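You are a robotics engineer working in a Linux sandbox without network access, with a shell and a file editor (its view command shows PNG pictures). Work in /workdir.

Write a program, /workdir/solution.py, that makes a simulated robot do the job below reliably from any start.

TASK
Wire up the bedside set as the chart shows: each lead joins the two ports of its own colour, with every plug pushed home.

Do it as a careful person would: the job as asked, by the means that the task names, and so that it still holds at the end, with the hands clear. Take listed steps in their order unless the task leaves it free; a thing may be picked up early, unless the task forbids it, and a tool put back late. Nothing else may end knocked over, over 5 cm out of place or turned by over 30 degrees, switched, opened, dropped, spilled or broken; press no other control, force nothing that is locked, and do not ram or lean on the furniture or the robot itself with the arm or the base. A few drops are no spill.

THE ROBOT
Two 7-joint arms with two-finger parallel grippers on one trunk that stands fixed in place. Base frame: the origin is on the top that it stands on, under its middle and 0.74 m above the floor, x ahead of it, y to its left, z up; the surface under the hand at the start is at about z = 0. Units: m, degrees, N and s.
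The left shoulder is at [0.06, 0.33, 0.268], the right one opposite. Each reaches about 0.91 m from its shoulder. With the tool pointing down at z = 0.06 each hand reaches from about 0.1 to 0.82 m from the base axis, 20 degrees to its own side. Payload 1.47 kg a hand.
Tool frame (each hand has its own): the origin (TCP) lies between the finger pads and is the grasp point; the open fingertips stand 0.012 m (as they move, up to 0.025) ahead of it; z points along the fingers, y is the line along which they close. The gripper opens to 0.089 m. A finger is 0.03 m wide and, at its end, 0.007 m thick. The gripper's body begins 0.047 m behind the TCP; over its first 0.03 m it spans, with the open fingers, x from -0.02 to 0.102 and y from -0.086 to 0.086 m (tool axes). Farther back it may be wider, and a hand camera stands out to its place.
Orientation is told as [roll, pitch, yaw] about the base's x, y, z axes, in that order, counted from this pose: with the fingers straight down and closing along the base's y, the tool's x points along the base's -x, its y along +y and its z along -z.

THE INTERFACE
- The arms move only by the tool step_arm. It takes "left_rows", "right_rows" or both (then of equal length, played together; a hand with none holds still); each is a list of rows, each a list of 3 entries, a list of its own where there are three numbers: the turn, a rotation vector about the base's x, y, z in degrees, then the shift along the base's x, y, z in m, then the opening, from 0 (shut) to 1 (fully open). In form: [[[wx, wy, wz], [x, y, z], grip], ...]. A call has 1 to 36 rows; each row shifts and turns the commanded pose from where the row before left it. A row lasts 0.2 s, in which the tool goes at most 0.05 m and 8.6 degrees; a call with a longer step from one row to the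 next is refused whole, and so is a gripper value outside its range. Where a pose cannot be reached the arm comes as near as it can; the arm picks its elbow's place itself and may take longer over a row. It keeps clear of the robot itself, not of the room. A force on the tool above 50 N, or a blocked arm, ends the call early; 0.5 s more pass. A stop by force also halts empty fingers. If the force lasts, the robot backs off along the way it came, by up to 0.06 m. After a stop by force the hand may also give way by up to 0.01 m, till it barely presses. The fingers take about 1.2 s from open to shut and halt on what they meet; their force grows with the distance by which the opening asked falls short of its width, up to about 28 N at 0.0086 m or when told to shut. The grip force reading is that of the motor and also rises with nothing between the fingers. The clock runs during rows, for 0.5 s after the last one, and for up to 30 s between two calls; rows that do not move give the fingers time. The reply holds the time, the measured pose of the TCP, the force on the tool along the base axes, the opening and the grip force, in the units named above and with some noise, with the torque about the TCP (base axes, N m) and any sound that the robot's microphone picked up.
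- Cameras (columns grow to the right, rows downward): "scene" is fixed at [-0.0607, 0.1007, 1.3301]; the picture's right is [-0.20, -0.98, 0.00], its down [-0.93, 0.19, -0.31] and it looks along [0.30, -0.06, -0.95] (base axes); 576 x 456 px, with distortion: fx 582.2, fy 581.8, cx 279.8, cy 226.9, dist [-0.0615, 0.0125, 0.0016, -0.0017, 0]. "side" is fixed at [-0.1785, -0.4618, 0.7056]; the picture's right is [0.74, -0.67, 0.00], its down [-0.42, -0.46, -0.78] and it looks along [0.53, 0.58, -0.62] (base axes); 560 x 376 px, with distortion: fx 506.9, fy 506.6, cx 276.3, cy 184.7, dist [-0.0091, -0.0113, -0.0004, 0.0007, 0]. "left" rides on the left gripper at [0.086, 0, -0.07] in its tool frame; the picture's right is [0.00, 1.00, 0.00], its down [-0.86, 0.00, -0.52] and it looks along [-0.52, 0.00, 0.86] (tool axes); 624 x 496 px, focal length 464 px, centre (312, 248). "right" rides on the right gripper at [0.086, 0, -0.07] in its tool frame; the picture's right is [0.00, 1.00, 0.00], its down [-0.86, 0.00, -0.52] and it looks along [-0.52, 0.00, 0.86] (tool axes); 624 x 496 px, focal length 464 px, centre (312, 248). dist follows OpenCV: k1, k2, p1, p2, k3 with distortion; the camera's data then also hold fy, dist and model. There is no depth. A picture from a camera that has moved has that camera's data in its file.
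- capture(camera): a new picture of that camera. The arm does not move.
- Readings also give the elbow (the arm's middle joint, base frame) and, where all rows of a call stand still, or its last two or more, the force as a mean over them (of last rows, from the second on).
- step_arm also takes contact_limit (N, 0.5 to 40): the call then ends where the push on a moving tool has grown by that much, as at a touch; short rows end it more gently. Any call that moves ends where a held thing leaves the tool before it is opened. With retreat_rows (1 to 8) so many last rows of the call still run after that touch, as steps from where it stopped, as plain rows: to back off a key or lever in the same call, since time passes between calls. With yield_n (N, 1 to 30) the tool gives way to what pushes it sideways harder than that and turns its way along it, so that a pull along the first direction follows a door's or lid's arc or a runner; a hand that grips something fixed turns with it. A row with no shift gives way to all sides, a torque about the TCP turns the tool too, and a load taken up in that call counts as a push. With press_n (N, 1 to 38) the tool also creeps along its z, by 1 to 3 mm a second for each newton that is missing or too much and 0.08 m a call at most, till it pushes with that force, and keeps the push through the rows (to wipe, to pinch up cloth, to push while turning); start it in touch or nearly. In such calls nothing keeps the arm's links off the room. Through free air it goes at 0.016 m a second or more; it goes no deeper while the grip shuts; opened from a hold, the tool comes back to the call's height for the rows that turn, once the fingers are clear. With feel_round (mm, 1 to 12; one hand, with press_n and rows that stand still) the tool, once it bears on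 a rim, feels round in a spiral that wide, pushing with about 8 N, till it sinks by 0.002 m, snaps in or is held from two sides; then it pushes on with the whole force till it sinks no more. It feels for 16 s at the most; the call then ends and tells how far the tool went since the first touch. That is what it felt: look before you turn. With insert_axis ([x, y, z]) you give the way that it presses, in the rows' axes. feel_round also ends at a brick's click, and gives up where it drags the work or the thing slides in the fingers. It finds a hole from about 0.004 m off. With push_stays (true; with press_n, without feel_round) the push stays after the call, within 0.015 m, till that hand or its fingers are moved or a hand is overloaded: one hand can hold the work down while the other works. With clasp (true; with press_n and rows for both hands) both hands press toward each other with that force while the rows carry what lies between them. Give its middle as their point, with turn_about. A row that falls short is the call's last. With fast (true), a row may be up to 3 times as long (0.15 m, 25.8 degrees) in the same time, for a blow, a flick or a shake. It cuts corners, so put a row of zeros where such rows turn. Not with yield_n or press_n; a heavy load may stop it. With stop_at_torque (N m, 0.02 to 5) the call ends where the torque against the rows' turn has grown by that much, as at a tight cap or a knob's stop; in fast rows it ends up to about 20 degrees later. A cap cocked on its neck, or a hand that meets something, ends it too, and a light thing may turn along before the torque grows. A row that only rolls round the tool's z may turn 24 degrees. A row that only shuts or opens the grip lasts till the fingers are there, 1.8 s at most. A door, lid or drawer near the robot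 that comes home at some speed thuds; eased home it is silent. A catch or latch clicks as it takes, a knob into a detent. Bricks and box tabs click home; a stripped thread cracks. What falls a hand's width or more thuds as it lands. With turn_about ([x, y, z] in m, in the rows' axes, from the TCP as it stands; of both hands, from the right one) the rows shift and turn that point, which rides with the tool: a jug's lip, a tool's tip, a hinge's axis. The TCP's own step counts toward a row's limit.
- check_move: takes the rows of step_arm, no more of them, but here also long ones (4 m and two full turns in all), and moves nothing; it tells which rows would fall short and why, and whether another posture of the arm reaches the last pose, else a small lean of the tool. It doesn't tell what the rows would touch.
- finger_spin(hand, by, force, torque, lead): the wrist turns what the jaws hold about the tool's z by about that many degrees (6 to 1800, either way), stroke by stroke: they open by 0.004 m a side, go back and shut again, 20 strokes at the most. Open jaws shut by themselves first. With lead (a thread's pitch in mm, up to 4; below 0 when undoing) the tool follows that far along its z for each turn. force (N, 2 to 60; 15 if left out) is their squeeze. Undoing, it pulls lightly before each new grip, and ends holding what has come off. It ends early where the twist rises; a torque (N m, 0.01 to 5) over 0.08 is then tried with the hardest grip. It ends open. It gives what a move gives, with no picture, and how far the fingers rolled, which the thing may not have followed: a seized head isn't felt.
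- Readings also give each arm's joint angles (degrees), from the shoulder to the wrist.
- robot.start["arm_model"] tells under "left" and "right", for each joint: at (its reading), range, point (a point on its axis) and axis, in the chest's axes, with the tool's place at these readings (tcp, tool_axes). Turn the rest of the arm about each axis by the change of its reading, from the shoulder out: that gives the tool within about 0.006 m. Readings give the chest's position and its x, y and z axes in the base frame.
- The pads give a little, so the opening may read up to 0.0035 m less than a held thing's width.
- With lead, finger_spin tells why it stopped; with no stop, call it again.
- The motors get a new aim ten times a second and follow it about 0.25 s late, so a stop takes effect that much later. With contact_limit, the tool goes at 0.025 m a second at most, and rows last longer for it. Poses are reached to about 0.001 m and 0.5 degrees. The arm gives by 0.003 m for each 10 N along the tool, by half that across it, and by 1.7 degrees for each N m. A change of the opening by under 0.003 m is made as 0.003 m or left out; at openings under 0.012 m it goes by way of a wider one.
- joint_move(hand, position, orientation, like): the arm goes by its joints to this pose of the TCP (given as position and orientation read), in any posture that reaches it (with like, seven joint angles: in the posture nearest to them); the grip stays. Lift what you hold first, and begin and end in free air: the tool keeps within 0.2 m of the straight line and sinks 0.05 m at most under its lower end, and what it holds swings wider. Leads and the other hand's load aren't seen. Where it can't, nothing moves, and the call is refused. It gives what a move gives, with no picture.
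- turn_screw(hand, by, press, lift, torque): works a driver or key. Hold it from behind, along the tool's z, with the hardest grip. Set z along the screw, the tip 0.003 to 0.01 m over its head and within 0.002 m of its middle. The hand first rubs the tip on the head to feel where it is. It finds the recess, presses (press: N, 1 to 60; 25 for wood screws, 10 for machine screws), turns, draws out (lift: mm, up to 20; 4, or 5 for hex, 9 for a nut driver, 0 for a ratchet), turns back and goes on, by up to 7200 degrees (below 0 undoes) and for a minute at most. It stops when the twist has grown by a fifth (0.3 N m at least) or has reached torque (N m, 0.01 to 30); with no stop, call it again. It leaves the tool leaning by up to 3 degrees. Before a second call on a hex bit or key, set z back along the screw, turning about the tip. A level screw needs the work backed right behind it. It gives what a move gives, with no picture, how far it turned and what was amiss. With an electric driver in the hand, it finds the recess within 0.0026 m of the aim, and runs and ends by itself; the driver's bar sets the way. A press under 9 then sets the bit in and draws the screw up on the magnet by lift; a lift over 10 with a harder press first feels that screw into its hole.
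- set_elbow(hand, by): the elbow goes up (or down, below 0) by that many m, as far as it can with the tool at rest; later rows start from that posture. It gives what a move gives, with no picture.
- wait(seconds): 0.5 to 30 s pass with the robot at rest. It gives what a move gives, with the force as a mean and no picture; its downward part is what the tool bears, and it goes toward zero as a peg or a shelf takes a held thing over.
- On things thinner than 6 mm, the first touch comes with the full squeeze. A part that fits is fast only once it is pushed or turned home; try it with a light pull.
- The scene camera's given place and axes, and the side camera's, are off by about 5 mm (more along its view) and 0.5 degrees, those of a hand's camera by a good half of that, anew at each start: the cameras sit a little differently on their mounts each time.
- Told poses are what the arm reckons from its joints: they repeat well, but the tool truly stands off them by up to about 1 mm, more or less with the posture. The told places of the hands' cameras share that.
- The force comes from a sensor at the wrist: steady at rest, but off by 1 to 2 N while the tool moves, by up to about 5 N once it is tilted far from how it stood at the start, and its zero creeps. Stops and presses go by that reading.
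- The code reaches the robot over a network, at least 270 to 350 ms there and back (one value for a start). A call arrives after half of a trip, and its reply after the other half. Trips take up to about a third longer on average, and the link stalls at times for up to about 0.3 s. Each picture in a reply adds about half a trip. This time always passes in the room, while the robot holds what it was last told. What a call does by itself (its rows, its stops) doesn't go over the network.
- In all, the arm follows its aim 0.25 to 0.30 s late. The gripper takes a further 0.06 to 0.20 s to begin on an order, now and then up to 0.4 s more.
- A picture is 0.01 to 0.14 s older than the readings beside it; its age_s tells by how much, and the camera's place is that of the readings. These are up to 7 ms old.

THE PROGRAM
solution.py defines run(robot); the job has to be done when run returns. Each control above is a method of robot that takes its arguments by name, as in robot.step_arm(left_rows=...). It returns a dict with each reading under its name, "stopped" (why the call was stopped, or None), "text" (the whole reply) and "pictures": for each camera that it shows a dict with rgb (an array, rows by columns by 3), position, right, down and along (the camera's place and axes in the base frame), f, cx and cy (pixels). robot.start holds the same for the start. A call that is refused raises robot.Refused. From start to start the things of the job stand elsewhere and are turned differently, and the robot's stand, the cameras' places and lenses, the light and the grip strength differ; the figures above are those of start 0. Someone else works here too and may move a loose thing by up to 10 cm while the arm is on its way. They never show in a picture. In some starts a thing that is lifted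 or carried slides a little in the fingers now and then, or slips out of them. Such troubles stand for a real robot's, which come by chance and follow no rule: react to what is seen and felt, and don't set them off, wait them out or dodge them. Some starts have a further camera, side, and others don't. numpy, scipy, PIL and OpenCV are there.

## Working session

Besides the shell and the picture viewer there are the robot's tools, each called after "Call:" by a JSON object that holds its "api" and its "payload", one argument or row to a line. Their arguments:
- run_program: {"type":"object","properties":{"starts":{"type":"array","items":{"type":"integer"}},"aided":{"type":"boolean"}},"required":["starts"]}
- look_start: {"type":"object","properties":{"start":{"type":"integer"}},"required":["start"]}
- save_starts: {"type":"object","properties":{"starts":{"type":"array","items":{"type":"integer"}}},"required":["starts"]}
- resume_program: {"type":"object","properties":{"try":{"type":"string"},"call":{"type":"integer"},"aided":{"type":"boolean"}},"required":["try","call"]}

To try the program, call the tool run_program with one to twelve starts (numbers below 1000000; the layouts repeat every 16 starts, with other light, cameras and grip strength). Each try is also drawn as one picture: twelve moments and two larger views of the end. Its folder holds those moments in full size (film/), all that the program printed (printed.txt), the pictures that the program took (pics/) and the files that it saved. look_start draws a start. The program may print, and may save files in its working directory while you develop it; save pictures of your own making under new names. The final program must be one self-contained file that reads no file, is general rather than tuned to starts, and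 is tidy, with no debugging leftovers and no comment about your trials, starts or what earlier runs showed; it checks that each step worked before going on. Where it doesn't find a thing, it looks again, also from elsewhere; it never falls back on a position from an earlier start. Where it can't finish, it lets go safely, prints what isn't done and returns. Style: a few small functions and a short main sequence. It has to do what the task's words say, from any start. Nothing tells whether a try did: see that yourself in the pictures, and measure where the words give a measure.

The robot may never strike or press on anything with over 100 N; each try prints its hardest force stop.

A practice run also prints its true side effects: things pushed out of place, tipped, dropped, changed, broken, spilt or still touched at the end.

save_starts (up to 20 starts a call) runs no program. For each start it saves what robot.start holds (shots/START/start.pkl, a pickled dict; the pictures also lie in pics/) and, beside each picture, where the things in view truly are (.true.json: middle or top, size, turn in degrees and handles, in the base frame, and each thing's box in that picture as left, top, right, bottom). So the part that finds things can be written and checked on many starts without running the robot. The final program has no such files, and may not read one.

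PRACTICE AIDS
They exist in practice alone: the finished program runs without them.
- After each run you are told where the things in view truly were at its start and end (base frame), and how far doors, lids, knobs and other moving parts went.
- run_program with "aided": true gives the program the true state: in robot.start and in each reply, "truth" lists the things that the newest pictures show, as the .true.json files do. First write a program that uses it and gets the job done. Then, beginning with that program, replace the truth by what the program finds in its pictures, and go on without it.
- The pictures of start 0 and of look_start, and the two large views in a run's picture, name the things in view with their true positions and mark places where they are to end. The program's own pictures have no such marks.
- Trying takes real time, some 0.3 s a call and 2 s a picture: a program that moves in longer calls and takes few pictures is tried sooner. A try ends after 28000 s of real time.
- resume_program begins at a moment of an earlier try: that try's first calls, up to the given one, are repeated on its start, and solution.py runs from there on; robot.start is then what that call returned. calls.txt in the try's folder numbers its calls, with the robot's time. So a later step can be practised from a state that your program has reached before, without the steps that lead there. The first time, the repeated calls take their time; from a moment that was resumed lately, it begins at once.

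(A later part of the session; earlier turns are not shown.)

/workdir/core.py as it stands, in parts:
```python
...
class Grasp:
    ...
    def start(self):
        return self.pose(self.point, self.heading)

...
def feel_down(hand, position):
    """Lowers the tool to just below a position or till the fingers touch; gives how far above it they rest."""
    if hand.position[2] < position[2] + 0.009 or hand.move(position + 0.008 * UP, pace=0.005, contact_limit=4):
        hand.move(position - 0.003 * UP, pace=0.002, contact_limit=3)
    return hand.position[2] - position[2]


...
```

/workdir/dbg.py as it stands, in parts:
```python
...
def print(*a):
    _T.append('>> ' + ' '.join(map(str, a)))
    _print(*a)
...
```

```bash
cd /workdir; grep -n -i -E "force|stopp|>> |## (next_pick|aim_again|take|bring|inhand|find)" runs/033_start76/trace.txt | cut -c1-260
```

```text
13:## find_ports [Port(red [0.4274,-0.0597,0.0355] 0.2) Port(red [0.428,-0.2801,0.0361] 0.2) Port(yellow [0.4262,0.1604,0.0355] 0.2) Port(yellow [0.4271,0.0406,0.0354] 0.2) Port(green [0.4278,-0.1098,0.0355] 0.2) Port(green [0.428,-0.225,0.0361] 0.2) Port(blue
20:## next_pick [Plug(green [0.3195,-0.2225] h23 m0.62 c28 v0 ->-0.22) Grasp(right insert [0.313,-0.2253] h23 sk0 le-8 cost0.1 end[0.4041,-0.2251] h0)]
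23:## aim_again Grasp(right insert [0.3148,-0.2238] h23 sk0 le-8 cost0.1 end[0.4041,-0.2251] h0)
28:31 t=58 r step_ feel_down<take [0.3124,-0.2248,0.0274] [0.,-8.1,22.9] F[0.3,-0.1,0.3] w0.0212 elb-0.367 j4=174 j7=-160  ["stopped in row 6 (right hand): the force on the tool changed by as much as was asked; the commanded pose now lies on the row's line, as
31:## take True
32:34 t=63 r step_ lift<deliver [0.3082,-0.2254,0.0618] [0.,-8.1,23.] F[0.1,-0.5,-0.1] w0.0 elb-0.413 j4=174 j7=-160  ['stopped in row 2 (right hand): the held thing left the tool; the commanded pose is now the measured one']
33:>> A green plug slipped out of the fingers.
40:>> pick green right insert held=True: empty
47:## next_pick [Plug(yellow [0.3281,0.1532] h-12 m0.76 c28 v0 ->0.16) Grasp(left insert [0.3212,0.1546] h-12 sk0 le-8 cost0.1 end[0.4023,0.1604] h0)]
50:## aim_again Grasp(left insert [0.3232,0.1548] h-10 sk0 le-8 cost0.1 end[0.4023,0.1604] h0)
55:53 t=100 l step_ feel_down<take [0.3206,0.1547,0.0272] [-0.2,-7.9,-10.4] F[0.6,-0.7,0.4] w0.0252 elb0.312 j4=166 j7=-145  ["stopped in row 6 (left hand): the force on the tool changed by as much as was asked; the commanded pose now lies on the row's line, a
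58:## take True
62:## inhand yellow 0.0018
64:## bring_to_port True
65:61 t=114 l step_ push_home<deliver [0.3892,0.1613,0.0549] [-0.1,-8.1,0.2] F[0.3,-0.3,0.3] w0.016 elb0.310 j4=155 j7=-142  ["stopped in row 5 (left hand): the force on the tool changed by as much as was asked; the commanded pose now lies on the row's line, a
66:62 t=119 l step_ push_home<deliver [0.4031,0.1601,0.0564] [0.2,-5.8,-0.2] F[-0.7,-0.7,0.3] w0.016 elb0.305 j4=151 j7=-147  ['the left tool went since the first touch: [0.0102, -0.0001, 0.001]', 'heard: snap', 'stopped in row 10 (left hand): it sank and bear
73:>> pick yellow left insert held=True: home
80:## next_pick [Plug(yellow [0.3266,0.0279] h-13 m0.74 c28 v0 ->0.04) Grasp(left insert [0.3197,0.0294] h-13 sk0 le-8 cost0.2 end[0.4033,0.0405] h0)]
83:## aim_again Grasp(left insert [0.3219,0.0298] h-13 sk0 le-8 cost0.2 end[0.4033,0.0405] h0)
88:81 t=154 l step_ feel_down<take [0.3195,0.0307,0.0269] [0.,-8.,-12.9] F[0.5,-0.6,0.2] w0.0252 elb0.263 j4=149 j7=-127  ["stopped in row 6 (left hand): the force on the tool changed by as much as was asked; the commanded pose now lies on the row's line, as f
91:## take True
95:## inhand yellow 0.0026
97:## bring_to_port True
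98:89 t=169 l step_ push_home<deliver [0.3903,0.0407,0.0553] [-0.2,-7.9,0.4] F[0.3,-0.6,0.5] w0.016 elb0.266 j4=140 j7=-125  ["stopped in row 5 (left hand): the force on the tool changed by as much as was asked; the commanded pose now lies on the row's line, a
99:90 t=173 l step_ push_home<deliver [0.4027,0.0398,0.0569] [0.2,-6.2,-0.6] F[-0.5,-0.7,0.2] w0.016 elb0.264 j4=137 j7=-130  ['the left tool went since the first touch: [0.0124, -0.0005, 0.0017]', 'heard: snap', 'stopped in row 10 (left hand): it sank and bea
106:>> pick yellow left insert held=True: home
112:## next_pick [Plug(green [0.2878,-0.1034] h6 m0.64 c7 v0 ->-0.11) Grasp(right insert [0.2809,-0.1042] h6 sk0 le-8 cost0.2 end[0.4039,-0.1099] h0)]
115:## aim_again Grasp(right insert [0.2847,-0.1054] h6 sk0 le-8 cost0.2 end[0.4039,-0.1099] h0)
120:109 t=209 r step_ feel_down<take [0.2813,-0.1055,0.0273] [0.1,-8.,6.2] F[0.3,-0.3,0.7] w0.0212 elb-0.306 j4=165 j7=-123  ["stopped in row 6 (right hand): the force on the tool changed by as much as was asked; the commanded pose now lies on the row's line, 
123:## take True
127:## inhand green -0.0001
129:## bring_to_port True
130:117 t=224 r step_ push_home<deliver [0.3907,-0.1105,0.0555] [-0.3,-7.9,0.3] F[-0.1,-0.6,-0.4] w0.0124 elb-0.293 j4=149 j7=-135  ["stopped in row 5 (right hand): the force on the tool changed by as much as was asked; the commanded pose now lies on the row's
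131:118 t=230 r step_ push_home<deliver [0.4088,-0.1099,0.0582] [-0.6,-5.,0.4] F[-1.4,-0.5,-0.2] w0.0116 elb-0.286 j4=144 j7=-141  ['the right tool went since the first touch: [0.0181, 0.0006, 0.0021]', 'heard: snap', 'stopped in row 10 (right hand): it sank a
138:>> pick green right insert held=True: home
144:## next_pick [Plug(green [0.3266,-0.2449] h-16 m0.57 c28 v0 ->-0.22) Grasp(right insert [0.3198,-0.243] h-16 sk0 le-8 cost1.1 end[0.4041,-0.2251] h0)]
147:## aim_again Grasp(right insert [0.32,-0.2412] h-16 sk0 le-8 cost1.1 end[0.4041,-0.2251] h0)
152:137 t=264 r step_ feel_down<take [0.3175,-0.2402,0.0273] [0.,-8.,-16.4] F[0.5,-0.7,0.2] w0.0216 elb-0.324 j4=174 j7=-131  ["stopped in row 6 (right hand): the force on the tool changed by as much as was asked; the commanded pose now lies on the row's line,
155:## take True
159:## inhand green 0.0021
161:## bring_to_port True
162:145 t=278 r step_ push_home<deliver [0.3908,-0.2254,0.0566] [0.,-8.2,0.1] F[0.2,-0.3,-0.1] w0.0116 elb-0.326 j4=160 j7=-154  ["stopped in row 5 (right hand): the force on the tool changed by as much as was asked; the commanded pose now lies on the row's li
163:146 t=282 r step_ push_home<deliver [0.4054,-0.225,0.0575] [-0.5,-5.9,0.4] F[-0.8,0.2,0.2] w0.0116 elb-0.321 j4=156 j7=-157  ['the right tool went since the first touch: [0.0145, 0.0004, 0.0009]', 'heard: snap', 'stopped in row 10 (right hand): it sank and
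170:>> pick green right insert held=True: home
175:## next_pick [Plug(blue [0.3485,0.3025] h-10 m0.74 c28 v0 ->0.29) Grasp(left insert [0.3416,0.3037] h-10 sk0 le-8 cost0.0 end[0.401,0.2947] h0)]
178:## aim_again Grasp(left insert [0.3436,0.3033] h-9 sk0 le-8 cost0.0 end[0.401,0.2947] h0)
183:165 t=330 l step_ feel_down<take [0.3407,0.3039,0.0268] [0.,-7.8,-9.1] F[0.8,-0.6,0.] w0.0248 elb0.377 j4=172 j7=-160  ['stopped in row 6 (left hand): the force on the tool passed its limit at 50 N (the readings are from after the stop); the commanded pose
186:## take True
190:## inhand blue 0.0023
192:## bring_to_port True
193:173 t=344 l step_ push_home<deliver [0.3917,0.2944,0.0567] [0.1,-8.1,0.2] F[-1.4,-0.3,1.9] w0.016 elb0.370 j4=162 j7=-155  ["stopped in row 5 (left hand): the force on the tool changed by as much as was asked; the commanded pose now lies on the row's line,
194:174 t=347 l step_ push_home<deliver [0.4042,0.2949,0.0574] [-0.5,-5.4,-0.2] F[0.,-0.9,0.5] w0.016 elb0.360 j4=158 j7=-163  ['the left tool went since the first touch: [0.0118, 0.0005, 0.0005]', 'heard: snap', 'stopped in row 10 (left hand): it sank and bea
201:>> pick blue left insert held=True: home
206:## next_pick [Plug(blue [0.3769,-0.0172] h3 m0.78 c28 v0 ->-0.01) Grasp(right insert [0.3699,-0.0176] h3 sk0 le-8 cost0.2 end[0.4034,-0.0096] h0)]
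209:## aim_again Grasp(right insert [0.375,-0.0186] h3 sk0 le-8 cost0.2 end[0.4034,-0.0096] h0)
214:193 t=384 r step_ feel_down<take [0.372,-0.0186,0.0273] [-0.1,-8.1,3.2] F[0.6,-0.4,0.1] w0.0248 elb-0.246 j4=140 j7=-122  ["stopped in row 6 (right hand): the force on the tool changed by as much as was asked; the commanded pose now lies on the row's line,
217:## take True
221:## inhand blue -0.0001
223:## bring_to_port True
224:201 t=396 r step_ push_home<deliver [0.393,-0.01,0.0556] [0.4,-8.,0.4] F[0.4,-0.5,-0.4] w0.016 elb-0.253 j4=135 j7=-123  ["stopped in row 5 (right hand): the force on the tool changed by as much as was asked; the commanded pose now lies on the row's line, 
225:202 t=400 r step_ push_home<deliver [0.4056,-0.0098,0.0578] [-0.9,-6.,0.9] F[-0.5,-0.1,0.2] w0.016 elb-0.250 j4=131 j7=-127  ['the right tool went since the first touch: [0.0129, 0.0003, 0.0023]', 'heard: snap', 'stopped in row 10 (right hand): it sank and
232:>> pick blue right insert held=True: home
236:## next_pick [Plug(red [0.2772,-0.2745] h-18 m0.69 c28 v0 ->-0.28) Grasp(right carry [0.2848,-0.2769] h-18 sk0 le0 cost1.4 end[0.351,-0.2803] h0)]
239:## aim_again Grasp(right carry [0.2859,-0.276] h-18 sk0 le0 cost1.4 end[0.351,-0.2803] h0)
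244:221 t=434 r step_ feel_down<take [0.2863,-0.2763,0.0255] [0.1,-0.1,-17.7] F[0.4,-0.3,-0.3] w0.022 elb-0.357 j4=176 j7=-142  ["stopped in row 6 (right hand): the force on the tool changed by as much as was asked; the commanded pose now lies on the row's lin
247:## take True
255:>> pick red right carry held=True: empty
259:## next_pick [Plug(red [0.3415,-0.2823] h2 m0.68 c28 v0 ->-0.28) Grasp(right insert [0.3345,-0.2825] h2 sk0 le-8 cost0.0 end[0.404,-0.2802] h0)]
262:## aim_again Grasp(right insert [0.3358,-0.2805] h1 sk0 le-8 cost0.0 end[0.404,-0.2802] h0)
267:243 t=479 r step_ feel_down<take [0.333,-0.2803,0.0275] [0.2,-8.,1.1] F[0.8,-0.5,0.1] w0.0212 elb-0.348 j4=174 j7=-155  ["stopped in row 6 (right hand): the force on the tool changed by as much as was asked; the commanded pose now lies on the row's line, a
270:## take True
274:## inhand red 0.0019
276:## bring_to_port True
277:251 t=493 r step_ push_home<deliver [0.3948,-0.2804,0.0573] [-0.2,-8.,0.2] F[0.6,-0.5,-0.4] w0.012 elb-0.345 j4=162 j7=-161  ["stopped in row 5 (right hand): the force on the tool changed by as much as was asked; the commanded pose now lies on the row's li
278:252 t=499 r step_ push_home<deliver [0.4088,-0.2796,0.0566] [-0.7,-4.6,0.] F[-0.3,-0.6,-0.6] w0.0116 elb-0.335 j4=157 j7=-165  ['the right tool went since the first touch: [0.0121, 0.0008, -0.0002]', 'heard: snap', 'stopped in row 10 (right hand): it sank 
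285:>> pick red right insert held=True: home
289:## next_pick [Plug(red [0.4028,-0.0737] h-33 m0.75 c28 v0 ->-0.06) Grasp(right drag [0.3713,-0.0563] h-25 sk0 le0 cost2.3 end[0.3165,-0.0623] h8)]
292:## aim_again Grasp(right drag [0.3756,-0.0572] h-27 sk0 le0 cost2.3 end[0.3164,-0.0605] h4)
297:271 t=533 r step_ feel_down<take [0.3756,-0.0576,0.0257] [0.,0.1,-27.2] F[-0.3,-0.3,0.1] w0.0152 elb-0.255 j4=140 j7=-112  ["stopped in row 6 (right hand): the force on the tool changed by as much as was asked; the commanded pose now lies on the row's line
300:## take True
308:>> pick red right drag held=True: empty
312:## next_pick [Plug(red [0.3486,-0.0583] h2 m0.69 c24 v0 ->-0.06) Grasp(right insert [0.3416,-0.0585] h2 sk0 le-8 cost0.2 end[0.4035,-0.0597] h0)]
315:## aim_again Grasp(right insert [0.3456,-0.0595] h1 sk0 le-8 cost0.2 end[0.4035,-0.0597] h0)
320:293 t=575 r step_ feel_down<take [0.3428,-0.0595,0.0273] [-0.1,-7.8,1.] F[0.4,-1.1,0.5] w0.022 elb-0.270 j4=150 j7=-119  ["stopped in row 6 (right hand): the force on the tool changed by as much as was asked; the commanded pose now lies on the row's line, 
323:## take True
327:## inhand red 0.0005
329:## bring_to_port True
330:301 t=589 r step_ push_home<deliver [0.3956,-0.0601,0.057] [0.,-8.2,-0.1] F[-0.9,-1.9,0.9] w0.012 elb-0.274 j4=142 j7=-128  ["stopped in row 5 (right hand): the force on the tool changed by as much as was asked; the commanded pose now lies on the row's lin
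331:302 t=594 r step_ push_home<deliver [0.4076,-0.0611,0.0575] [1.6,-5.4,1.3] F[0.2,-0.4,-0.3] w0.0116 elb-0.274 j4=140 j7=-138  ['the right tool went since the first touch: [0.0106, -0.0011, 0.0006]', 'heard: snap', 'stopped in row 10 (right hand): it sank a
338:>> pick red right insert held=True: home
357:>> All plugs are home.
```

```bash
cd /workdir; sed -n 176,187p runs/033_start76/trace.txt | cut -c1-420; grep -l "passed its limit" runs/*/trace.txt; grep -h "passed its limit" runs/02[3-9]*/trace.txt runs/03*/trace.txt | cut -c1-260
```

```text
157 t=305 r joint park<work_on [0.3296,-0.4107,0.4399] [0.1,0.3,-60.] F[0.6,0.,-0.4] w0.0888 elb-0.304 j4=111 j7=-136 dq3 
158 t=313 l joint aim_again<work_on [0.3359,0.3044,0.1593] [-0.3,-7.9,-10.] F[0.7,-0.9,-0.4] w0.0888 elb0.265 j4=166 j7=158 dq1 
## aim_again Grasp(left insert [0.3436,0.3033] h-9 sk0 le-8 cost0.0 end[0.401,0.2947] h0)
160 t=316 l step_ grip<take [0.3361,0.3044,0.1603] [0.1,-7.8,-10.] F[0.7,-0.6,-0.4] w0.0248 elb0.264 j4=165 j7=159  
161 t=323 l joint take<work_on [0.3414,0.3038,0.16] [-0.1,-7.9,-9.1] F[0.3,-0.7,-0.4] w0.0248 elb0.460 j4=164 j7=-162 dq1 
163 t=325 l step_ take<work_on [0.3408,0.3036,0.0823] [-0.1,-7.9,-9.1] F[0.7,-0.7,-0.1] w0.0248 elb0.427 j4=170 j7=-160  
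164 t=328 l step_ feel_down<take [0.3409,0.3041,0.0351] [0.,-7.8,-9.1] F[0.8,-0.7,0.1] w0.0248 elb0.386 j4=172 j7=-160  
165 t=330 l step_ feel_down<take [0.3407,0.3039,0.0268] [0.,-7.8,-9.1] F[0.8,-0.6,0.] w0.0248 elb0.377 j4=172 j7=-160  ['stopped in row 6 (left hand): the force on the tool passed its limit at 50 N (the readings are from after the stop); the commanded pose is now the measured one']
166 t=331 l step_ take<work_on [0.3407,0.3037,0.028] [-0.1,-8.,-9.1] F[0.7,-0.8,0.3] w0.0248 elb0.378 j4=172 j7=-160  
167 t=333 l step_ grip<take [0.3406,0.3036,0.028] [-0.1,-7.9,-9.1] F[0.6,-0.9,-0.1] w0.016 elb0.378 j4=172 j7=-160  
## take True
168 t=336 l step_ lift<deliver [0.3357,0.303,0.0769] [-0.1,-7.9,-9.1] F[0.6,-1.,-0.5] w0.016 elb0.426 j4=172 j7=-159  
runs/012_start34/trace.txt
runs/021_start55/trace.txt
runs/033_start76/trace.txt
165 t=330 l step_ feel_down<take [0.3407,0.3039,0.0268] [0.,-7.8,-9.1] F[0.8,-0.6,0.] w0.0248 elb0.377 j4=172 j7=-160  ['stopped in row 6 (left hand): the force on the tool passed its limit at 50 N (the readings are from after the stop); the commanded pose is 
```

```bash
cd /workdir; sed -n 160,168p runs/033_start76/calls.txt; cat > solution.py <<'EOF'
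import numpy as np
def run(robot):
    g=0.025/0.089
    z=robot.start['left_position'][2]
    for pace in (0.002,0.002,0.002,0.002,0.005,0.005,0.005,0.005,0.001,0.001):
        n=int(round((z-0.025)/pace+0.49))
        r=robot.step_arm(left_rows=[[[0,0,0],[0,0,-(z-0.025)/n],g]]*n,contact_limit=3)
        print(pace,r['left_position'],[x[:150] for x in r['text'].split('\n') if x.startswith(('stop','hard'))])
        z=r['left_position'][2]
        up=0.036-z+np.random.rand()*0.002
        r=robot.step_arm(left_rows=[[[0,0,0],[0,0,up],g]])
        z=r['left_position'][2]
EOF
```

```text
160 315.5 s step_arm
161 323.0 s joint_move
162 323.3 s check_move
163 325.0 s step_arm
164 328.0 s step_arm
165 330.0 s step_arm
166 331.3 s step_arm
167 332.8 s step_arm
168 335.7 s step_arm
```

Call:
{"api": "resume_program", "payload": {
  "try": "033_start76",
  "call": 164
}}

```text
start 76: the program ran to its end; ended at 363 s after 20 calls; force stops 0; side effects: none; picture: runs/034_start76/film.png
truly, at the start (base frame, m): blue lead middle [0.257, 0.133, 0.002]; blue plug middle [0.354, 0.301, 0.007], turned -99.0 degrees; blue plug middle [0.383, -0.018, 0.007], turned -86.0 degrees; yellow lead middle [0.258, 0.093, 0.003]; yellow plug middle [0.333, 0.152, 0.007], turned -100.0 degrees; yellow plug middle [0.329, 0.029, 0.007], turned -84.0 degrees; green lead middle [0.237, -0.18, 0.003]; green plug middle [0.294, -0.105, 0.006], turned -84.0 degrees; green plug middle [0.323, -0.22, 0.006], turned -68.0 degrees; red lead middle [0.253, -0.119, 0.002]; red plug middle [0.406, -0.076, 0.006], turned -122.0 degrees; red plug middle [0.278, -0.274, 0.006], turned -109.0 degrees; cordless handset middle [0.503, 0.362, 0.078], turned -90.0 degrees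; wiring chart middle [0.686, -0.083, 0.15], turned -91.0 degrees
truly, at the end (base frame, m): blue lead middle [0.257, 0.133, 0.002]; blue plug middle [0.354, 0.301, 0.007], turned -99.0 degrees; blue plug middle [0.383, -0.018, 0.007], turned -86.0 degrees; yellow lead middle [0.34, 0.1, 0.025]; yellow plug middle [0.415, 0.16, 0.036], turned -90.0 degrees; yellow plug middle [0.416, 0.04, 0.036], turned -90.0 degrees; green lead middle [0.339, -0.168, 0.032]; green plug middle [0.416, -0.11, 0.036], turned -90.0 degrees; green plug middle [0.416, -0.225, 0.036], turned -89.0 degrees; red lead middle [0.253, -0.119, 0.002]; red plug middle [0.406, -0.076, 0.006], turned -122.0 degrees; red plug middle [0.278, -0.274, 0.006], turned -109.0 degrees; cordless handset middle [0.503, 0.362, 0.078], turned -90.0 degrees
0.002 [0.3406, 0.3038, 0.0269] ["stopped in row 6 (left hand): the force on the tool changed by as much as was asked; the commanded pose now lies on the row's line, as far along as th"]
0.002 [0.3411, 0.3036, 0.0268] ["stopped in row 6 (left hand): the force on the tool changed by as much as was asked; the commanded pose now lies on the row's line, as far along as th"]
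0.002 [0.341, 0.3042, 0.0271] ["stopped in row 6 (left hand): the force on the tool changed by as much as was asked; the commanded pose now lies on the row's line, as far along as th"]
0.002 [0.3412, 0.3039, 0.0268] ["stopped in row 6 (left hand): the force on the tool changed by as much as was asked; the commanded pose now lies on the row's line, as far along as th"]
0.005 [0.3412, 0.3039, 0.027] ["stopped in row 3 (left hand): the force on the tool changed by as much as was asked; the commanded pose now lies on the row's line, as far along as th"]
0.005 [0.3413, 0.3039, 0.0268] ["stopped in row 3 (left hand): the force on the tool changed by as much as was asked; the commanded pose now lies on the row's line, as far along as th"]
0.005 [0.3408, 0.3039, 0.0268] ["stopped in row 3 (left hand): the force on the tool changed by as much as was asked; the commanded pose now lies on the row's line, as far along as th"]
0.005 [0.3412, 0.3038, 0.0267] ["stopped in row 3 (left hand): the force on the tool changed by as much as was asked; the commanded pose now lies on the row's line, as far along as th"]
0.001 [0.3408, 0.3042, 0.0269] ["stopped in row 14 (left hand): the force on the tool changed by as much as was asked; the commanded pose now lies on the row's line, as far along as t"]
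0.001 [0.3406, 0.3039, 0.027] ["stopped in row 13 (left hand): the force on the tool changed by as much as was asked; the commanded pose now lies on the row's line, as far along as t"]
```

```bash
cd /workdir; cat > solution.py <<'EOF'
import numpy as np
def run(robot):
    g=0.025/0.089
    z=robot.start['left_position'][2]
    for pace in (0.001,0.002,0.005):
      out=[]
      for lim in (10,10,20,20,30,30,40,40,40,40):
        n=int(round((z-0.025)/pace+0.49))
        r=robot.step_arm(left_rows=[[[0,0,0],[0,0,-(z-0.025)/n],g]]*n,contact_limit=lim)
        out.append((lim,(r['stopped'] or '')[-42:-22],r['left_ft_force'][2]))
        z=r['left_position'][2]
        up=0.036-z+np.random.rand()*0.002
        r=robot.step_arm(left_rows=[[[0,0,0],[0,0,up],g]])
        z=r['left_position'][2]
      print(pace,out)
EOF
```

```text
(no output)
```

Call:
{"api": "resume_program", "payload": {
  "try": "033_start76",
  "call": 164
}}

```text
start 76: the program ran to its end; ended at 428 s after 60 calls; force stops 0; side effects: none; picture: runs/035_start76/film.png
truly, at the start (base frame, m): blue lead middle [0.257, 0.133, 0.002]; blue plug middle [0.354, 0.301, 0.007], turned -99.0 degrees; blue plug middle [0.383, -0.018, 0.007], turned -86.0 degrees; yellow lead middle [0.258, 0.093, 0.003]; yellow plug middle [0.333, 0.152, 0.007], turned -100.0 degrees; yellow plug middle [0.329, 0.029, 0.007], turned -84.0 degrees; green lead middle [0.237, -0.18, 0.003]; green plug middle [0.294, -0.105, 0.006], turned -84.0 degrees; green plug middle [0.323, -0.22, 0.006], turned -68.0 degrees; red lead middle [0.253, -0.119, 0.002]; red plug middle [0.406, -0.076, 0.006], turned -122.0 degrees; red plug middle [0.278, -0.274, 0.006], turned -109.0 degrees; cordless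 handset middle [0.503, 0.362, 0.078], turned -90.0 degrees; wiring chart middle [0.686, -0.083, 0.15], turned -91.0 degrees
truly, at the end (base frame, m): blue lead middle [0.257, 0.133, 0.002]; blue plug middle [0.354, 0.301, 0.007], turned -99.0 degrees; blue plug middle [0.383, -0.018, 0.007], turned -86.0 degrees; yellow lead middle [0.34, 0.1, 0.025]; yellow plug middle [0.415, 0.16, 0.036], turned -90.0 degrees; yellow plug middle [0.416, 0.04, 0.036], turned -90.0 degrees; green lead middle [0.339, -0.168, 0.032]; green plug middle [0.416, -0.11, 0.036], turned -90.0 degrees; green plug middle [0.416, -0.225, 0.036], turned -89.0 degrees; red lead middle [0.253, -0.119, 0.002]; red plug middle [0.406, -0.076, 0.006], turned -122.0 degrees; red plug middle [0.278, -0.274, 0.006], turned -109.0 degrees; cordless handset middle [0.503, 0.362, 0.078], turned -90.0 degrees
0.001 [(10, '', 7.0), (10, '', 4.8), (20, '', 5.1), (20, '', 6.7), (30, '', 6.0), (30, '', 6.0), (40, '', 3.8), (40, '', 7.1), (40, '', 3.0), (40, '', 6.8)]
0.002 [(10, '', 6.7), (10, '', 3.3), (20, '', 7.0), (20, '', 6.6), (30, '', 6.1), (30, '', 5.2), (40, '', 4.4), (40, '', 5.5), (40, '', 4.3), (40, '', 4.4)]
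0.005 [(10, '', 6.6), (10, "e row's line, as far", 0.0), (20, '', 5.3), (20, '', 4.2), (30, '', 5.4), (30, '', 6.2), (40, '', 5.8), (40, '', 4.4), (40, '', 5.3), (40, '', 4.6)]
```

```bash
cd /workdir; cat > solution.py <<'EOF'
def run(robot):
    print(robot.start['text'][-700:])
EOF
```

```text
(no output)
```

Call:
{"api": "resume_program", "payload": {
  "try": "033_start76",
  "call": 165
}}

```text
start 76: the program ran to its end; ended at 330 s after 0 calls; force stops 1, the hardest at 50 N; side effects: none; picture: runs/036_start76/film.png
truly, at the start (base frame, m): blue lead middle [0.257, 0.133, 0.002]; blue plug middle [0.354, 0.301, 0.007], turned -99.0 degrees; blue plug middle [0.383, -0.018, 0.007], turned -86.0 degrees; yellow lead middle [0.258, 0.093, 0.003]; yellow plug middle [0.333, 0.152, 0.007], turned -100.0 degrees; yellow plug middle [0.329, 0.029, 0.007], turned -84.0 degrees; green lead middle [0.237, -0.18, 0.003]; green plug middle [0.294, -0.105, 0.006], turned -84.0 degrees; green plug middle [0.323, -0.22, 0.006], turned -68.0 degrees; red lead middle [0.253, -0.119, 0.002]; red plug middle [0.406, -0.076, 0.006], turned -122.0 degrees; red plug middle [0.278, -0.274, 0.006], turned -109.0 degrees; cordless handset middle [0.503, 0.362, 0.078], turned -90.0 degrees; wiring chart middle [0.686, -0.083, 0.15], turned -91.0 degrees
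truly, at the end (base frame, m): blue lead middle [0.257, 0.133, 0.002]; blue plug middle [0.354, 0.301, 0.007], turned -99.0 degrees; blue plug middle [0.383, -0.018, 0.007], turned -86.0 degrees; yellow lead middle [0.34, 0.1, 0.025]; yellow plug middle [0.415, 0.16, 0.036], turned -90.0 degrees; yellow plug middle [0.416, 0.04, 0.036], turned -90.0 degrees; green lead middle [0.339, -0.168, 0.032]; green plug middle [0.416, -0.225, 0.036], turned -89.0 degrees; red lead middle [0.253, -0.119, 0.002]; red plug middle [0.406, -0.076, 0.006], turned -122.0 degrees; red plug middle [0.278, -0.274, 0.006], turned -109.0 degrees; cordless handset middle [0.503, 0.362, 0.078], turned -90.0 degrees
ow: [0.0618, 0.3771, 0.562]
right_position: [0.3302, -0.4101, 0.4398]
right_orientation: [0.0, 0.3, -59.8]
right_ft_force: [0.6, -0.3, -0.4]
right_wrist_torque: [0.04, 0.09, 0.01]
right_grip_width: 0.0888
right_grasp_force: 0.2
right_joint angles: [-13.7, -32.7, -1.8, 111.2, -0.8, 101.6, -135.5]
right_elbow: [-0.051, -0.305, 0.5428]
left joints allow a turn about the tool's z of: [40.0, -360.0]
chest position: [-0.0001, -0.0002, 0.268]
chest axes: [[1.0, 0.0, 0.0], [0.0, 1.0, 0.0], [0.0, 0.0, 1.0]]
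stops so far: 1, the hardest at 50 N
stopped in row 6 (left hand): the force on the tool passed its limit at 50 N (the readings are from after the stop); the commanded pose is now the measured one
```

```bash
cd /workdir; cat > solution.py <<'EOF'
import numpy as np
def run(robot):
    g=0.025/0.089
    z0=robot.start['left_position'][2]
    for k in range(60):
        n=6
        r=robot.step_arm(left_rows=[[[0,0,0],[0,0,-0.011/n],g]]*n,contact_limit=3)
        z=r['left_position'][2]
        if 'as much as' not in (r['stopped'] or ''): print(k,z,r['stopped'])
        r=robot.step_arm(left_rows=[[[0,0,0],[0,0,z0-z+(np.random.rand()-0.5)*0.001],g]])
    print('done')
EOF
```

```text
(no output)
```

Call:
{"api": "resume_program", "payload": {
  "try": "033_start76",
  "call": 164
}}

```text
start 76: the program ran to its end; ended at 527 s after 120 calls; force stops 1, the hardest at 50 N; side effects: none; picture: runs/037_start76/film.png
truly, at the start (base frame, m): blue lead middle [0.257, 0.133, 0.002]; blue plug middle [0.354, 0.301, 0.007], turned -99.0 degrees; blue plug middle [0.383, -0.018, 0.007], turned -86.0 degrees; yellow lead middle [0.258, 0.093, 0.003]; yellow plug middle [0.333, 0.152, 0.007], turned -100.0 degrees; yellow plug middle [0.329, 0.029, 0.007], turned -84.0 degrees; green lead middle [0.237, -0.18, 0.003]; green plug middle [0.294, -0.105, 0.006], turned -84.0 degrees; green plug middle [0.323, -0.22, 0.006], turned -68.0 degrees; red lead middle [0.253, -0.119, 0.002]; red plug middle [0.406, -0.076, 0.006], turned -122.0 degrees; red plug middle [0.278, -0.274, 0.006], turned -109.0 degrees; cordless handset middle [0.503, 0.362, 0.078], turned -90.0 degrees; wiring chart middle [0.686, -0.083, 0.15], turned -91.0 degrees
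truly, at the end (base frame, m): blue lead middle [0.257, 0.133, 0.002]; blue plug middle [0.354, 0.301, 0.007], turned -99.0 degrees; blue plug middle [0.383, -0.018, 0.007], turned -86.0 degrees; yellow lead middle [0.34, 0.1, 0.025]; yellow plug middle [0.415, 0.16, 0.036], turned -90.0 degrees; yellow plug middle [0.416, 0.04, 0.036], turned -90.0 degrees; green lead middle [0.339, -0.168, 0.032]; green plug middle [0.416, -0.11, 0.036], turned -90.0 degrees; green plug middle [0.416, -0.225, 0.036], turned -89.0 degrees; red lead middle [0.253, -0.119, 0.002]; red plug middle [0.406, -0.076, 0.006], turned -122.0 degrees; red plug middle [0.278, -0.274, 0.006], turned -109.0 degrees; cordless handset middle [0.503, 0.362, 0.078], turned -90.0 degrees
0 0.0269 stopped in row 6 (left hand): the force on the tool passed its limit at 50 N (the readings are from after the stop); the commanded pose is now the measured one
done
```

```bash
cd /workdir; cat > solution.py <<'EOF'
def run(robot):
    g=0.025/0.089
    r=robot.step_arm(left_rows=[[[0,0,0],[0,0,-0.011/11],g]]*11,contact_limit=3)
    print(r['left_position'],r['stopped'])
EOF
```

```text
(no output)
```

Call:
{"api": "resume_program", "payload": {
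  "try": "033_start76",
  "call": 164
}}

```text
start 76: the program ran to its end; ended at 331 s after 1 calls; force stops 0; side effects: none; picture: runs/038_start76/film.png
truly, at the start (base frame, m): blue lead middle [0.257, 0.133, 0.002]; blue plug middle [0.354, 0.301, 0.007], turned -99.0 degrees; blue plug middle [0.383, -0.018, 0.007], turned -86.0 degrees; yellow lead middle [0.258, 0.093, 0.003]; yellow plug middle [0.333, 0.152, 0.007], turned -100.0 degrees; yellow plug middle [0.329, 0.029, 0.007], turned -84.0 degrees; green lead middle [0.237, -0.18, 0.003]; green plug middle [0.294, -0.105, 0.006], turned -84.0 degrees; green plug middle [0.323, -0.22, 0.006], turned -68.0 degrees; red lead middle [0.253, -0.119, 0.002]; red plug middle [0.406, -0.076, 0.006], turned -122.0 degrees; red plug middle [0.278, -0.274, 0.006], turned -109.0 degrees; cordless handset middle [0.503, 0.362, 0.078], turned -90.0 degrees; wiring chart middle [0.686, -0.083, 0.15], turned -91.0 degrees
truly, at the end (base frame, m): blue lead middle [0.257, 0.133, 0.002]; blue plug middle [0.354, 0.301, 0.007], turned -99.0 degrees; blue plug middle [0.383, -0.018, 0.007], turned -86.0 degrees; yellow lead middle [0.34, 0.1, 0.025]; yellow plug middle [0.415, 0.16, 0.036], turned -90.0 degrees; yellow plug middle [0.416, 0.04, 0.036], turned -90.0 degrees; green lead middle [0.339, -0.168, 0.032]; green plug middle [0.416, -0.225, 0.036], turned -89.0 degrees; red lead middle [0.253, -0.119, 0.002]; red plug middle [0.406, -0.076, 0.006], turned -122.0 degrees; red plug middle [0.278, -0.274, 0.006], turned -109.0 degrees; cordless handset middle [0.503, 0.362, 0.078], turned -90.0 degrees
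[0.341, 0.3041, 0.0269] stopped in row 11 (left hand): the force on the tool changed by as much as was asked; the commanded pose now lies on the row's line, as far along as the tool got
```

```bash
cd /workdir; sed -i 's/hand.move(position - 0.003 \* UP, pace=0.002, contact_limit=3)/hand.move(position - 0.003 * UP, pace=0.001, contact_limit=3)/' core.py; grep -n "pace=0.001" core.py; cp core.py solution.py; cp core.py core_v7.py; python3 -m pyflakes core.py 2>&1 | head; python3 - <<'EOF'
import cv2,numpy as np
a=cv2.imread('/workdir/start0/pics/000_side.png'); b=cv2.imread('/workdir/start0/pics/000_right.png')[::-1,::-1]
print(a.shape,b.shape)
a=cv2.resize(a,None,fx=496/376,fy=496/376)
cv2.imwrite('/workdir/v/chart.png',np.hstack([a[:496],b]))
EOF
```

```text
776:        hand.move(position - 0.003 * UP, pace=0.001, contact_limit=3)
854:    hand.move(hand.aim - port.inward * max(0.055 - port.gap(hand.aim), 0), pace=0.001, contact_limit=6)
python3.13: No module named pyflakes
(376, 560, 3) (496, 624, 3)
```

View /workdir/v/chart.png

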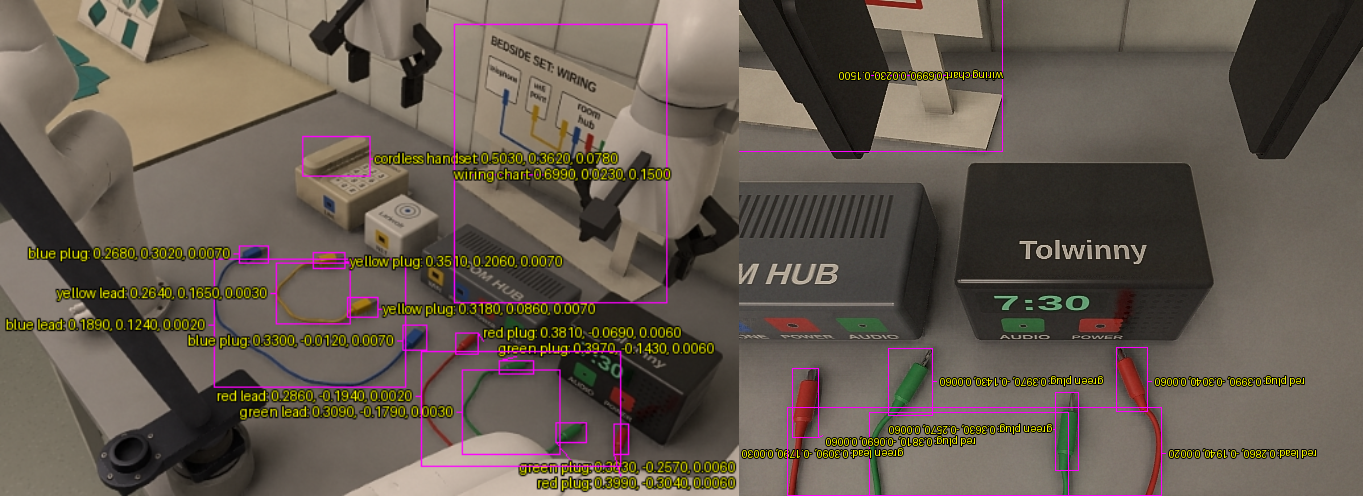

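Call:
{"api": "run_program", "payload": {
  "starts": [3200,3201,3202,3203,3204,3205,3206,3207]
}}

```text
start 3200: the program ran to its end; ended at 623 s after 288 calls; force stops 0; side effects: none; picture: runs/039_start3200/film.png
truly, at the start (base frame, m): blue lead middle [0.189, 0.124, 0.002]; blue plug middle [0.268, 0.302, 0.007], turned -93.0 degrees; blue plug middle [0.33, -0.013, 0.007], turned -79.0 degrees; yellow lead middle [0.264, 0.165, 0.003]; yellow plug middle [0.351, 0.205, 0.007], turned -113.0 degrees; yellow plug middle [0.318, 0.086, 0.007], turned -97.0 degrees; green lead middle [0.309, -0.179, 0.003]; green plug middle [0.396, -0.143, 0.006], turned -115.0 degrees; green plug middle [0.363, -0.257, 0.006], turned -99.0 degrees; red lead middle [0.285, -0.194, 0.002]; red plug middle [0.381, -0.069, 0.006], turned -86.0 degrees; red plug middle [0.399, -0.304, 0.006], turned -72.0 degrees; cordless handset middle [0.503, 0.362, 0.078], turned -90.0 degrees; wiring chart middle [0.699, 0.022, 0.15], turned -99.0 degrees
truly, at the end (base frame, m): blue lead middle [0.299, 0.132, 0.014]; blue plug middle [0.416, 0.295, 0.036], turned -90.0 degrees; blue plug middle [0.415, -0.01, 0.036], turned -90.0 degrees; yellow lead middle [0.34, 0.1, 0.026]; yellow plug middle [0.416, 0.16, 0.036], turned -90.0 degrees; yellow plug middle [0.416, 0.04, 0.036], turned -90.0 degrees; green lead middle [0.34, -0.17, 0.025]; green plug middle [0.416, -0.11, 0.036], turned -89.0 degrees; green plug middle [0.416, -0.225, 0.036], turned -90.0 degrees; red lead middle [0.306, -0.166, 0.016]; red plug middle [0.413, -0.06, 0.037], turned -88.0 degrees; red plug middle [0.413, -0.28, 0.035], turned -90.0 degrees; cordless handset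 middle [0.503, 0.362, 0.078], turned -90.0 degrees
A red plug slipped out of the fingers.
All plugs are home.

start 3201: the program ran to its end; ended at 797 s after 391 calls; force stops 0; side effects: none; picture: runs/039_start3201/film.png
truly, at the start (base frame, m): blue lead middle [0.215, 0.133, 0.002]; blue plug middle [0.302, 0.306, 0.007], turned -96.0 degrees; blue plug middle [0.348, -0.01, 0.007], turned -82.0 degrees; yellow lead middle [0.288, 0.162, 0.003]; yellow plug middle [0.382, 0.176, 0.007], turned -130.0 degrees; yellow plug middle [0.317, 0.071, 0.007], turned -114.0 degrees; green lead middle [0.247, -0.224, 0.004]; green plug middle [0.279, -0.138, 0.006], turned -66.0 degrees; green plug middle [0.338, -0.227, 0.006], turned -44.0 degrees; red lead middle [0.29, -0.243, 0.002]; red plug middle [0.413, -0.146, 0.006], turned -101.0 degrees; red plug middle [0.373, -0.378, 0.006], turned -86.0 degrees; cordless handset middle [0.503, 0.362, 0.078], turned -90.0 degrees; wiring chart middle [0.679, -0.052, 0.15], turned -81.0 degrees
truly, at the end (base frame, m): blue lead middle [0.299, 0.135, 0.014]; blue plug middle [0.416, 0.295, 0.036], turned -90.0 degrees; blue plug middle [0.416, -0.01, 0.036], turned -90.0 degrees; yellow lead middle [0.34, 0.1, 0.026]; yellow plug middle [0.415, 0.16, 0.036], turned -90.0 degrees; yellow plug middle [0.416, 0.04, 0.036], turned -90.0 degrees; green lead middle [0.342, -0.17, 0.021]; green plug middle [0.416, -0.11, 0.036], turned -90.0 degrees; green plug middle [0.416, -0.225, 0.036], turned -90.0 degrees; red lead middle [0.32, -0.141, 0.016]; red plug middle [0.414, -0.06, 0.036], turned -90.0 degrees; red plug middle [0.414, -0.28, 0.036], turned -90.0 degrees; cordless handset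 middle [0.503, 0.362, 0.078], turned -90.0 degrees
A red plug slipped out of the fingers.
All plugs are home.

start 3202: the program ran to its end; ended at 687 s after 348 calls; force stops 0; side effects: none; picture: runs/039_start3202/film.png
truly, at the start (base frame, m): blue lead middle [0.261, 0.136, 0.002]; blue plug middle [0.374, 0.294, 0.007], turned -104.0 degrees; blue plug middle [0.372, -0.026, 0.007], turned -90.0 degrees; yellow lead middle [0.268, 0.137, 0.003]; yellow plug middle [0.357, 0.172, 0.007], turned -117.0 degrees; yellow plug middle [0.318, 0.055, 0.007], turned -101.0 degrees; green lead middle [0.305, -0.207, 0.003]; green plug middle [0.346, -0.122, 0.006], turned -73.0 degrees; green plug middle [0.397, -0.23, 0.006], turned -57.0 degrees; red lead middle [0.353, -0.277, 0.003]; red plug middle [0.463, -0.163, 0.006], turned -93.0 degrees; red plug middle [0.452, -0.399, 0.006], turned -79.0 degrees; wiring chart middle [0.664, -0.01, 0.15], turned -102.0 degrees; cordless handset middle [0.503, 0.362, 0.078], turned -90.0 degrees
truly, at the end (base frame, m): blue lead middle [0.298, 0.135, 0.014]; blue plug middle [0.415, 0.295, 0.036], turned -90.0 degrees; blue plug middle [0.416, -0.01, 0.036], turned -90.0 degrees; yellow lead middle [0.34, 0.101, 0.026]; yellow plug middle [0.415, 0.16, 0.036], turned -90.0 degrees; yellow plug middle [0.416, 0.04, 0.036], turned -90.0 degrees; green lead middle [0.34, -0.169, 0.026]; green plug middle [0.416, -0.11, 0.036], turned -90.0 degrees; green plug middle [0.416, -0.225, 0.036], turned -90.0 degrees; red lead middle [0.306, -0.165, 0.015]; red plug middle [0.414, -0.06, 0.036], turned -90.0 degrees; red plug middle [0.414, -0.28, 0.036], turned -90.0 degrees; cordless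 handset middle [0.503, 0.362, 0.078], turned -90.0 degrees
A red plug could not be gripped.
All plugs are home.

start 3203: the program ran to its end; ended at 493 s after 261 calls; force stops 0; side effects: none; picture: runs/039_start3203/film.png
truly, at the start (base frame, m): blue lead middle [0.215, 0.2, 0.002]; blue plug middle [0.378, 0.307, 0.007], turned -126.0 degrees; blue plug middle [0.259, 0.009, 0.007], turned -112.0 degrees; yellow lead middle [0.253, 0.16, 0.003]; yellow plug middle [0.347, 0.177, 0.007], turned -128.0 degrees; yellow plug middle [0.286, 0.07, 0.007], turned -112.0 degrees; green lead middle [0.285, -0.168, 0.003]; green plug middle [0.371, -0.128, 0.006], turned -112.0 degrees; green plug middle [0.342, -0.243, 0.006], turned -96.0 degrees; red lead middle [0.232, -0.155, 0.002]; red plug middle [0.352, -0.053, 0.006], turned -98.0 degrees; red plug middle [0.319, -0.286, 0.006], turned -84.0 degrees; wiring chart middle [0.657, 0.056, 0.15], turned -94.0 degrees; cordless handset middle [0.503, 0.362, 0.078], turned -90.0 degrees
truly, at the end (base frame, m): blue lead middle [0.298, 0.136, 0.014]; blue plug middle [0.415, 0.295, 0.036], turned -90.0 degrees; blue plug middle [0.416, -0.01, 0.036], turned -90.0 degrees; yellow lead middle [0.34, 0.101, 0.026]; yellow plug middle [0.415, 0.16, 0.036], turned -90.0 degrees; yellow plug middle [0.416, 0.04, 0.036], turned -90.0 degrees; green lead middle [0.339, -0.167, 0.032]; green plug middle [0.416, -0.11, 0.036], turned -90.0 degrees; green plug middle [0.416, -0.225, 0.036], turned -90.0 degrees; red lead middle [0.306, -0.165, 0.015]; red plug middle [0.414, -0.06, 0.036], turned -90.0 degrees; red plug middle [0.414, -0.28, 0.036], turned -90.0 degrees; cordless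 handset middle [0.503, 0.362, 0.078], turned -90.0 degrees
All plugs are home.

start 3204: the program ran to its end; ended at 546 s after 286 calls; force stops 0; side effects: none; picture: runs/039_start3204/film.png
truly, at the start (base frame, m): blue lead middle [0.278, 0.169, 0.002]; blue plug middle [0.398, 0.322, 0.007], turned -107.0 degrees; blue plug middle [0.381, 0.003, 0.007], turned -93.0 degrees; yellow lead middle [0.306, 0.106, 0.003]; yellow plug middle [0.386, 0.158, 0.007], turned -105.0 degrees; yellow plug middle [0.371, 0.035, 0.007], turned -89.0 degrees; green lead middle [0.254, -0.182, 0.003]; green plug middle [0.332, -0.13, 0.006], turned -103.0 degrees; green plug middle [0.322, -0.248, 0.006], turned -88.0 degrees; red lead middle [0.272, -0.176, 0.004]; red plug middle [0.402, -0.097, 0.006], turned -108.0 degrees; red plug middle [0.342, -0.324, 0.006], turned -100.0 degrees; wiring chart middle [0.649, 0.142, 0.15], turned -93.0 degrees; cordless handset middle [0.503, 0.362, 0.078], turned -90.0 degrees
truly, at the end (base frame, m): blue lead middle [0.298, 0.136, 0.014]; blue plug middle [0.415, 0.295, 0.036], turned -90.0 degrees; blue plug middle [0.415, -0.01, 0.036], turned -90.0 degrees; yellow lead middle [0.34, 0.1, 0.026]; yellow plug middle [0.415, 0.16, 0.036], turned -90.0 degrees; yellow plug middle [0.415, 0.04, 0.036], turned -90.0 degrees; green lead middle [0.339, -0.167, 0.032]; green plug middle [0.416, -0.11, 0.036], turned -90.0 degrees; green plug middle [0.416, -0.225, 0.036], turned -90.0 degrees; red lead middle [0.306, -0.163, 0.014]; red plug middle [0.414, -0.06, 0.035], turned -90.0 degrees; red plug middle [0.414, -0.28, 0.036], turned -89.0 degrees; cordless handset middle [0.503, 0.362, 0.078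], turned -90.0 degrees
A green plug slipped out of the fingers.
All plugs are home.

start 3205: the program ran to its end; ended at 514 s after 260 calls; force stops 0; side effects: none; picture: runs/039_start3205/film.png
truly, at the start (base frame, m): blue lead middle [0.245, 0.166, 0.002]; blue plug middle [0.367, 0.318, 0.007], turned -108.0 degrees; blue plug middle [0.346, -0.002, 0.007], turned -94.0 degrees; yellow lead middle [0.248, 0.155, 0.003]; yellow plug middle [0.338, 0.189, 0.007], turned -117.0 degrees; yellow plug middle [0.297, 0.073, 0.007], turned -101.0 degrees; green lead middle [0.264, -0.132, 0.003]; green plug middle [0.352, -0.11, 0.006], turned -125.0 degrees; green plug middle [0.309, -0.218, 0.006], turned -109.0 degrees; red lead middle [0.275, -0.185, 0.002]; red plug middle [0.355, -0.05, 0.006], turned -76.0 degrees; red plug middle [0.404, -0.28, 0.006], turned -69.0 degrees; wiring chart middle [0.632, -0.003, 0.15], turned -94.0 degrees; cordless handset middle [0.503, 0.362, 0.078], turned -90.0 degrees
truly, at the end (base frame, m): blue lead middle [0.298, 0.136, 0.014]; blue plug middle [0.415, 0.295, 0.036], turned -90.0 degrees; blue plug middle [0.415, -0.01, 0.036], turned -90.0 degrees; yellow lead middle [0.34, 0.101, 0.027]; yellow plug middle [0.415, 0.16, 0.036], turned -90.0 degrees; yellow plug middle [0.415, 0.04, 0.036], turned -90.0 degrees; green lead middle [0.34, -0.168, 0.031]; green plug middle [0.416, -0.11, 0.036], turned -90.0 degrees; green plug middle [0.416, -0.225, 0.036], turned -90.0 degrees; red lead middle [0.306, -0.165, 0.013]; red plug middle [0.413, -0.06, 0.035], turned -90.0 degrees; red plug middle [0.414, -0.28, 0.035], turned -91.0 degrees; cordless handset middle [0.503, 0.362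, 0.078], turned -90.0 degrees
All plugs are home.

start 3206: the program ran to its end; ended at 702 s after 349 calls; force stops 0; side effects: none; picture: runs/039_start3206/film.png
truly, at the start (base frame, m): blue lead middle [0.205, 0.139, 0.002]; blue plug middle [0.32, 0.295, 0.007], turned -105.0 degrees; blue plug middle [0.313, -0.024, 0.007], turned -91.0 degrees; yellow lead middle [0.306, 0.06, 0.003]; yellow plug middle [0.344, 0.148, 0.007], turned -72.0 degrees; yellow plug middle [0.399, 0.037, 0.007], turned -56.0 degrees; green lead middle [0.243, -0.206, 0.005]; green plug middle [0.289, -0.126, 0.007], turned -78.0 degrees; green plug middle [0.333, -0.232, 0.006], turned -59.0 degrees; red lead middle [0.262, -0.227, 0.002]; red plug middle [0.372, -0.115, 0.006], turned -94.0 degrees; red plug middle [0.364, -0.35, 0.006], turned -83.0 degrees; wiring chart middle [0.707, -0.057, 0.15], turned -93.0 degrees; cordless handset middle [0.503, 0.362, 0.078], turned -90.0 degrees
truly, at the end (base frame, m): blue lead middle [0.298, 0.136, 0.014]; blue plug middle [0.415, 0.295, 0.036], turned -90.0 degrees; blue plug middle [0.416, -0.01, 0.036], turned -90.0 degrees; yellow lead middle [0.34, 0.101, 0.027]; yellow plug middle [0.415, 0.16, 0.036], turned -90.0 degrees; yellow plug middle [0.415, 0.04, 0.036], turned -90.0 degrees; green lead middle [0.34, -0.17, 0.026]; green plug middle [0.416, -0.11, 0.036], turned -90.0 degrees; green plug middle [0.416, -0.225, 0.036], turned -90.0 degrees; red lead middle [0.306, -0.165, 0.013]; red plug middle [0.414, -0.06, 0.035], turned -90.0 degrees; red plug middle [0.414, -0.28, 0.035], turned -91.0 degrees; cordless handset middle [0.503, 0.362, 0.078], turned -90.0 degrees
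All plugs are home.

start 3207: the program ran to its end; ended at 560 s after 288 calls; force stops 0; side effects: none; picture: runs/039_start3207/film.png
truly, at the start (base frame, m): blue lead middle [0.146, 0.062, 0.002]; blue plug middle [0.201, 0.248, 0.007], turned -86.0 degrees; blue plug middle [0.302, -0.056, 0.007], turned -72.0 degrees; yellow lead middle [0.233, 0.102, 0.003]; yellow plug middle [0.319, 0.144, 0.007], turned -112.0 degrees; yellow plug middle [0.289, 0.024, 0.007], turned -96.0 degrees; green lead middle [0.209, -0.247, 0.005]; green plug middle [0.24, -0.16, 0.007], turned -67.0 degrees; green plug middle [0.305, -0.259, 0.006], turned -53.0 degrees; red lead middle [0.211, -0.23, 0.004]; red plug middle [0.307, -0.1, 0.006], turned -81.0 degrees; red plug middle [0.321, -0.335, 0.006], turned -65.0 degrees; wiring chart middle [0.641, 0.014, 0.15], turned -82.0 degrees; cordless handset middle [0.453, 0.312, 0.078], turned -90.0 degrees
truly, at the end (base frame, m): blue lead middle [0.248, 0.085, 0.013]; blue plug middle [0.366, 0.245, 0.036], turned -90.0 degrees; blue plug middle [0.366, -0.06, 0.036], turned -90.0 degrees; yellow lead middle [0.29, 0.051, 0.026]; yellow plug middle [0.366, 0.11, 0.036], turned -90.0 degrees; yellow plug middle [0.366, -0.01, 0.036], turned -90.0 degrees; green lead middle [0.291, -0.222, 0.026]; green plug middle [0.366, -0.16, 0.036], turned -90.0 degrees; green plug middle [0.366, -0.275, 0.036], turned -90.0 degrees; red lead middle [0.266, -0.19, 0.017]; red plug middle [0.363, -0.11, 0.035], turned -91.0 degrees; red plug middle [0.364, -0.33, 0.036], turned -90.0 degrees; cordless handset middle [0.453, 0.312, 0.078], turned -90.0 degrees
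All plugs are home.
```

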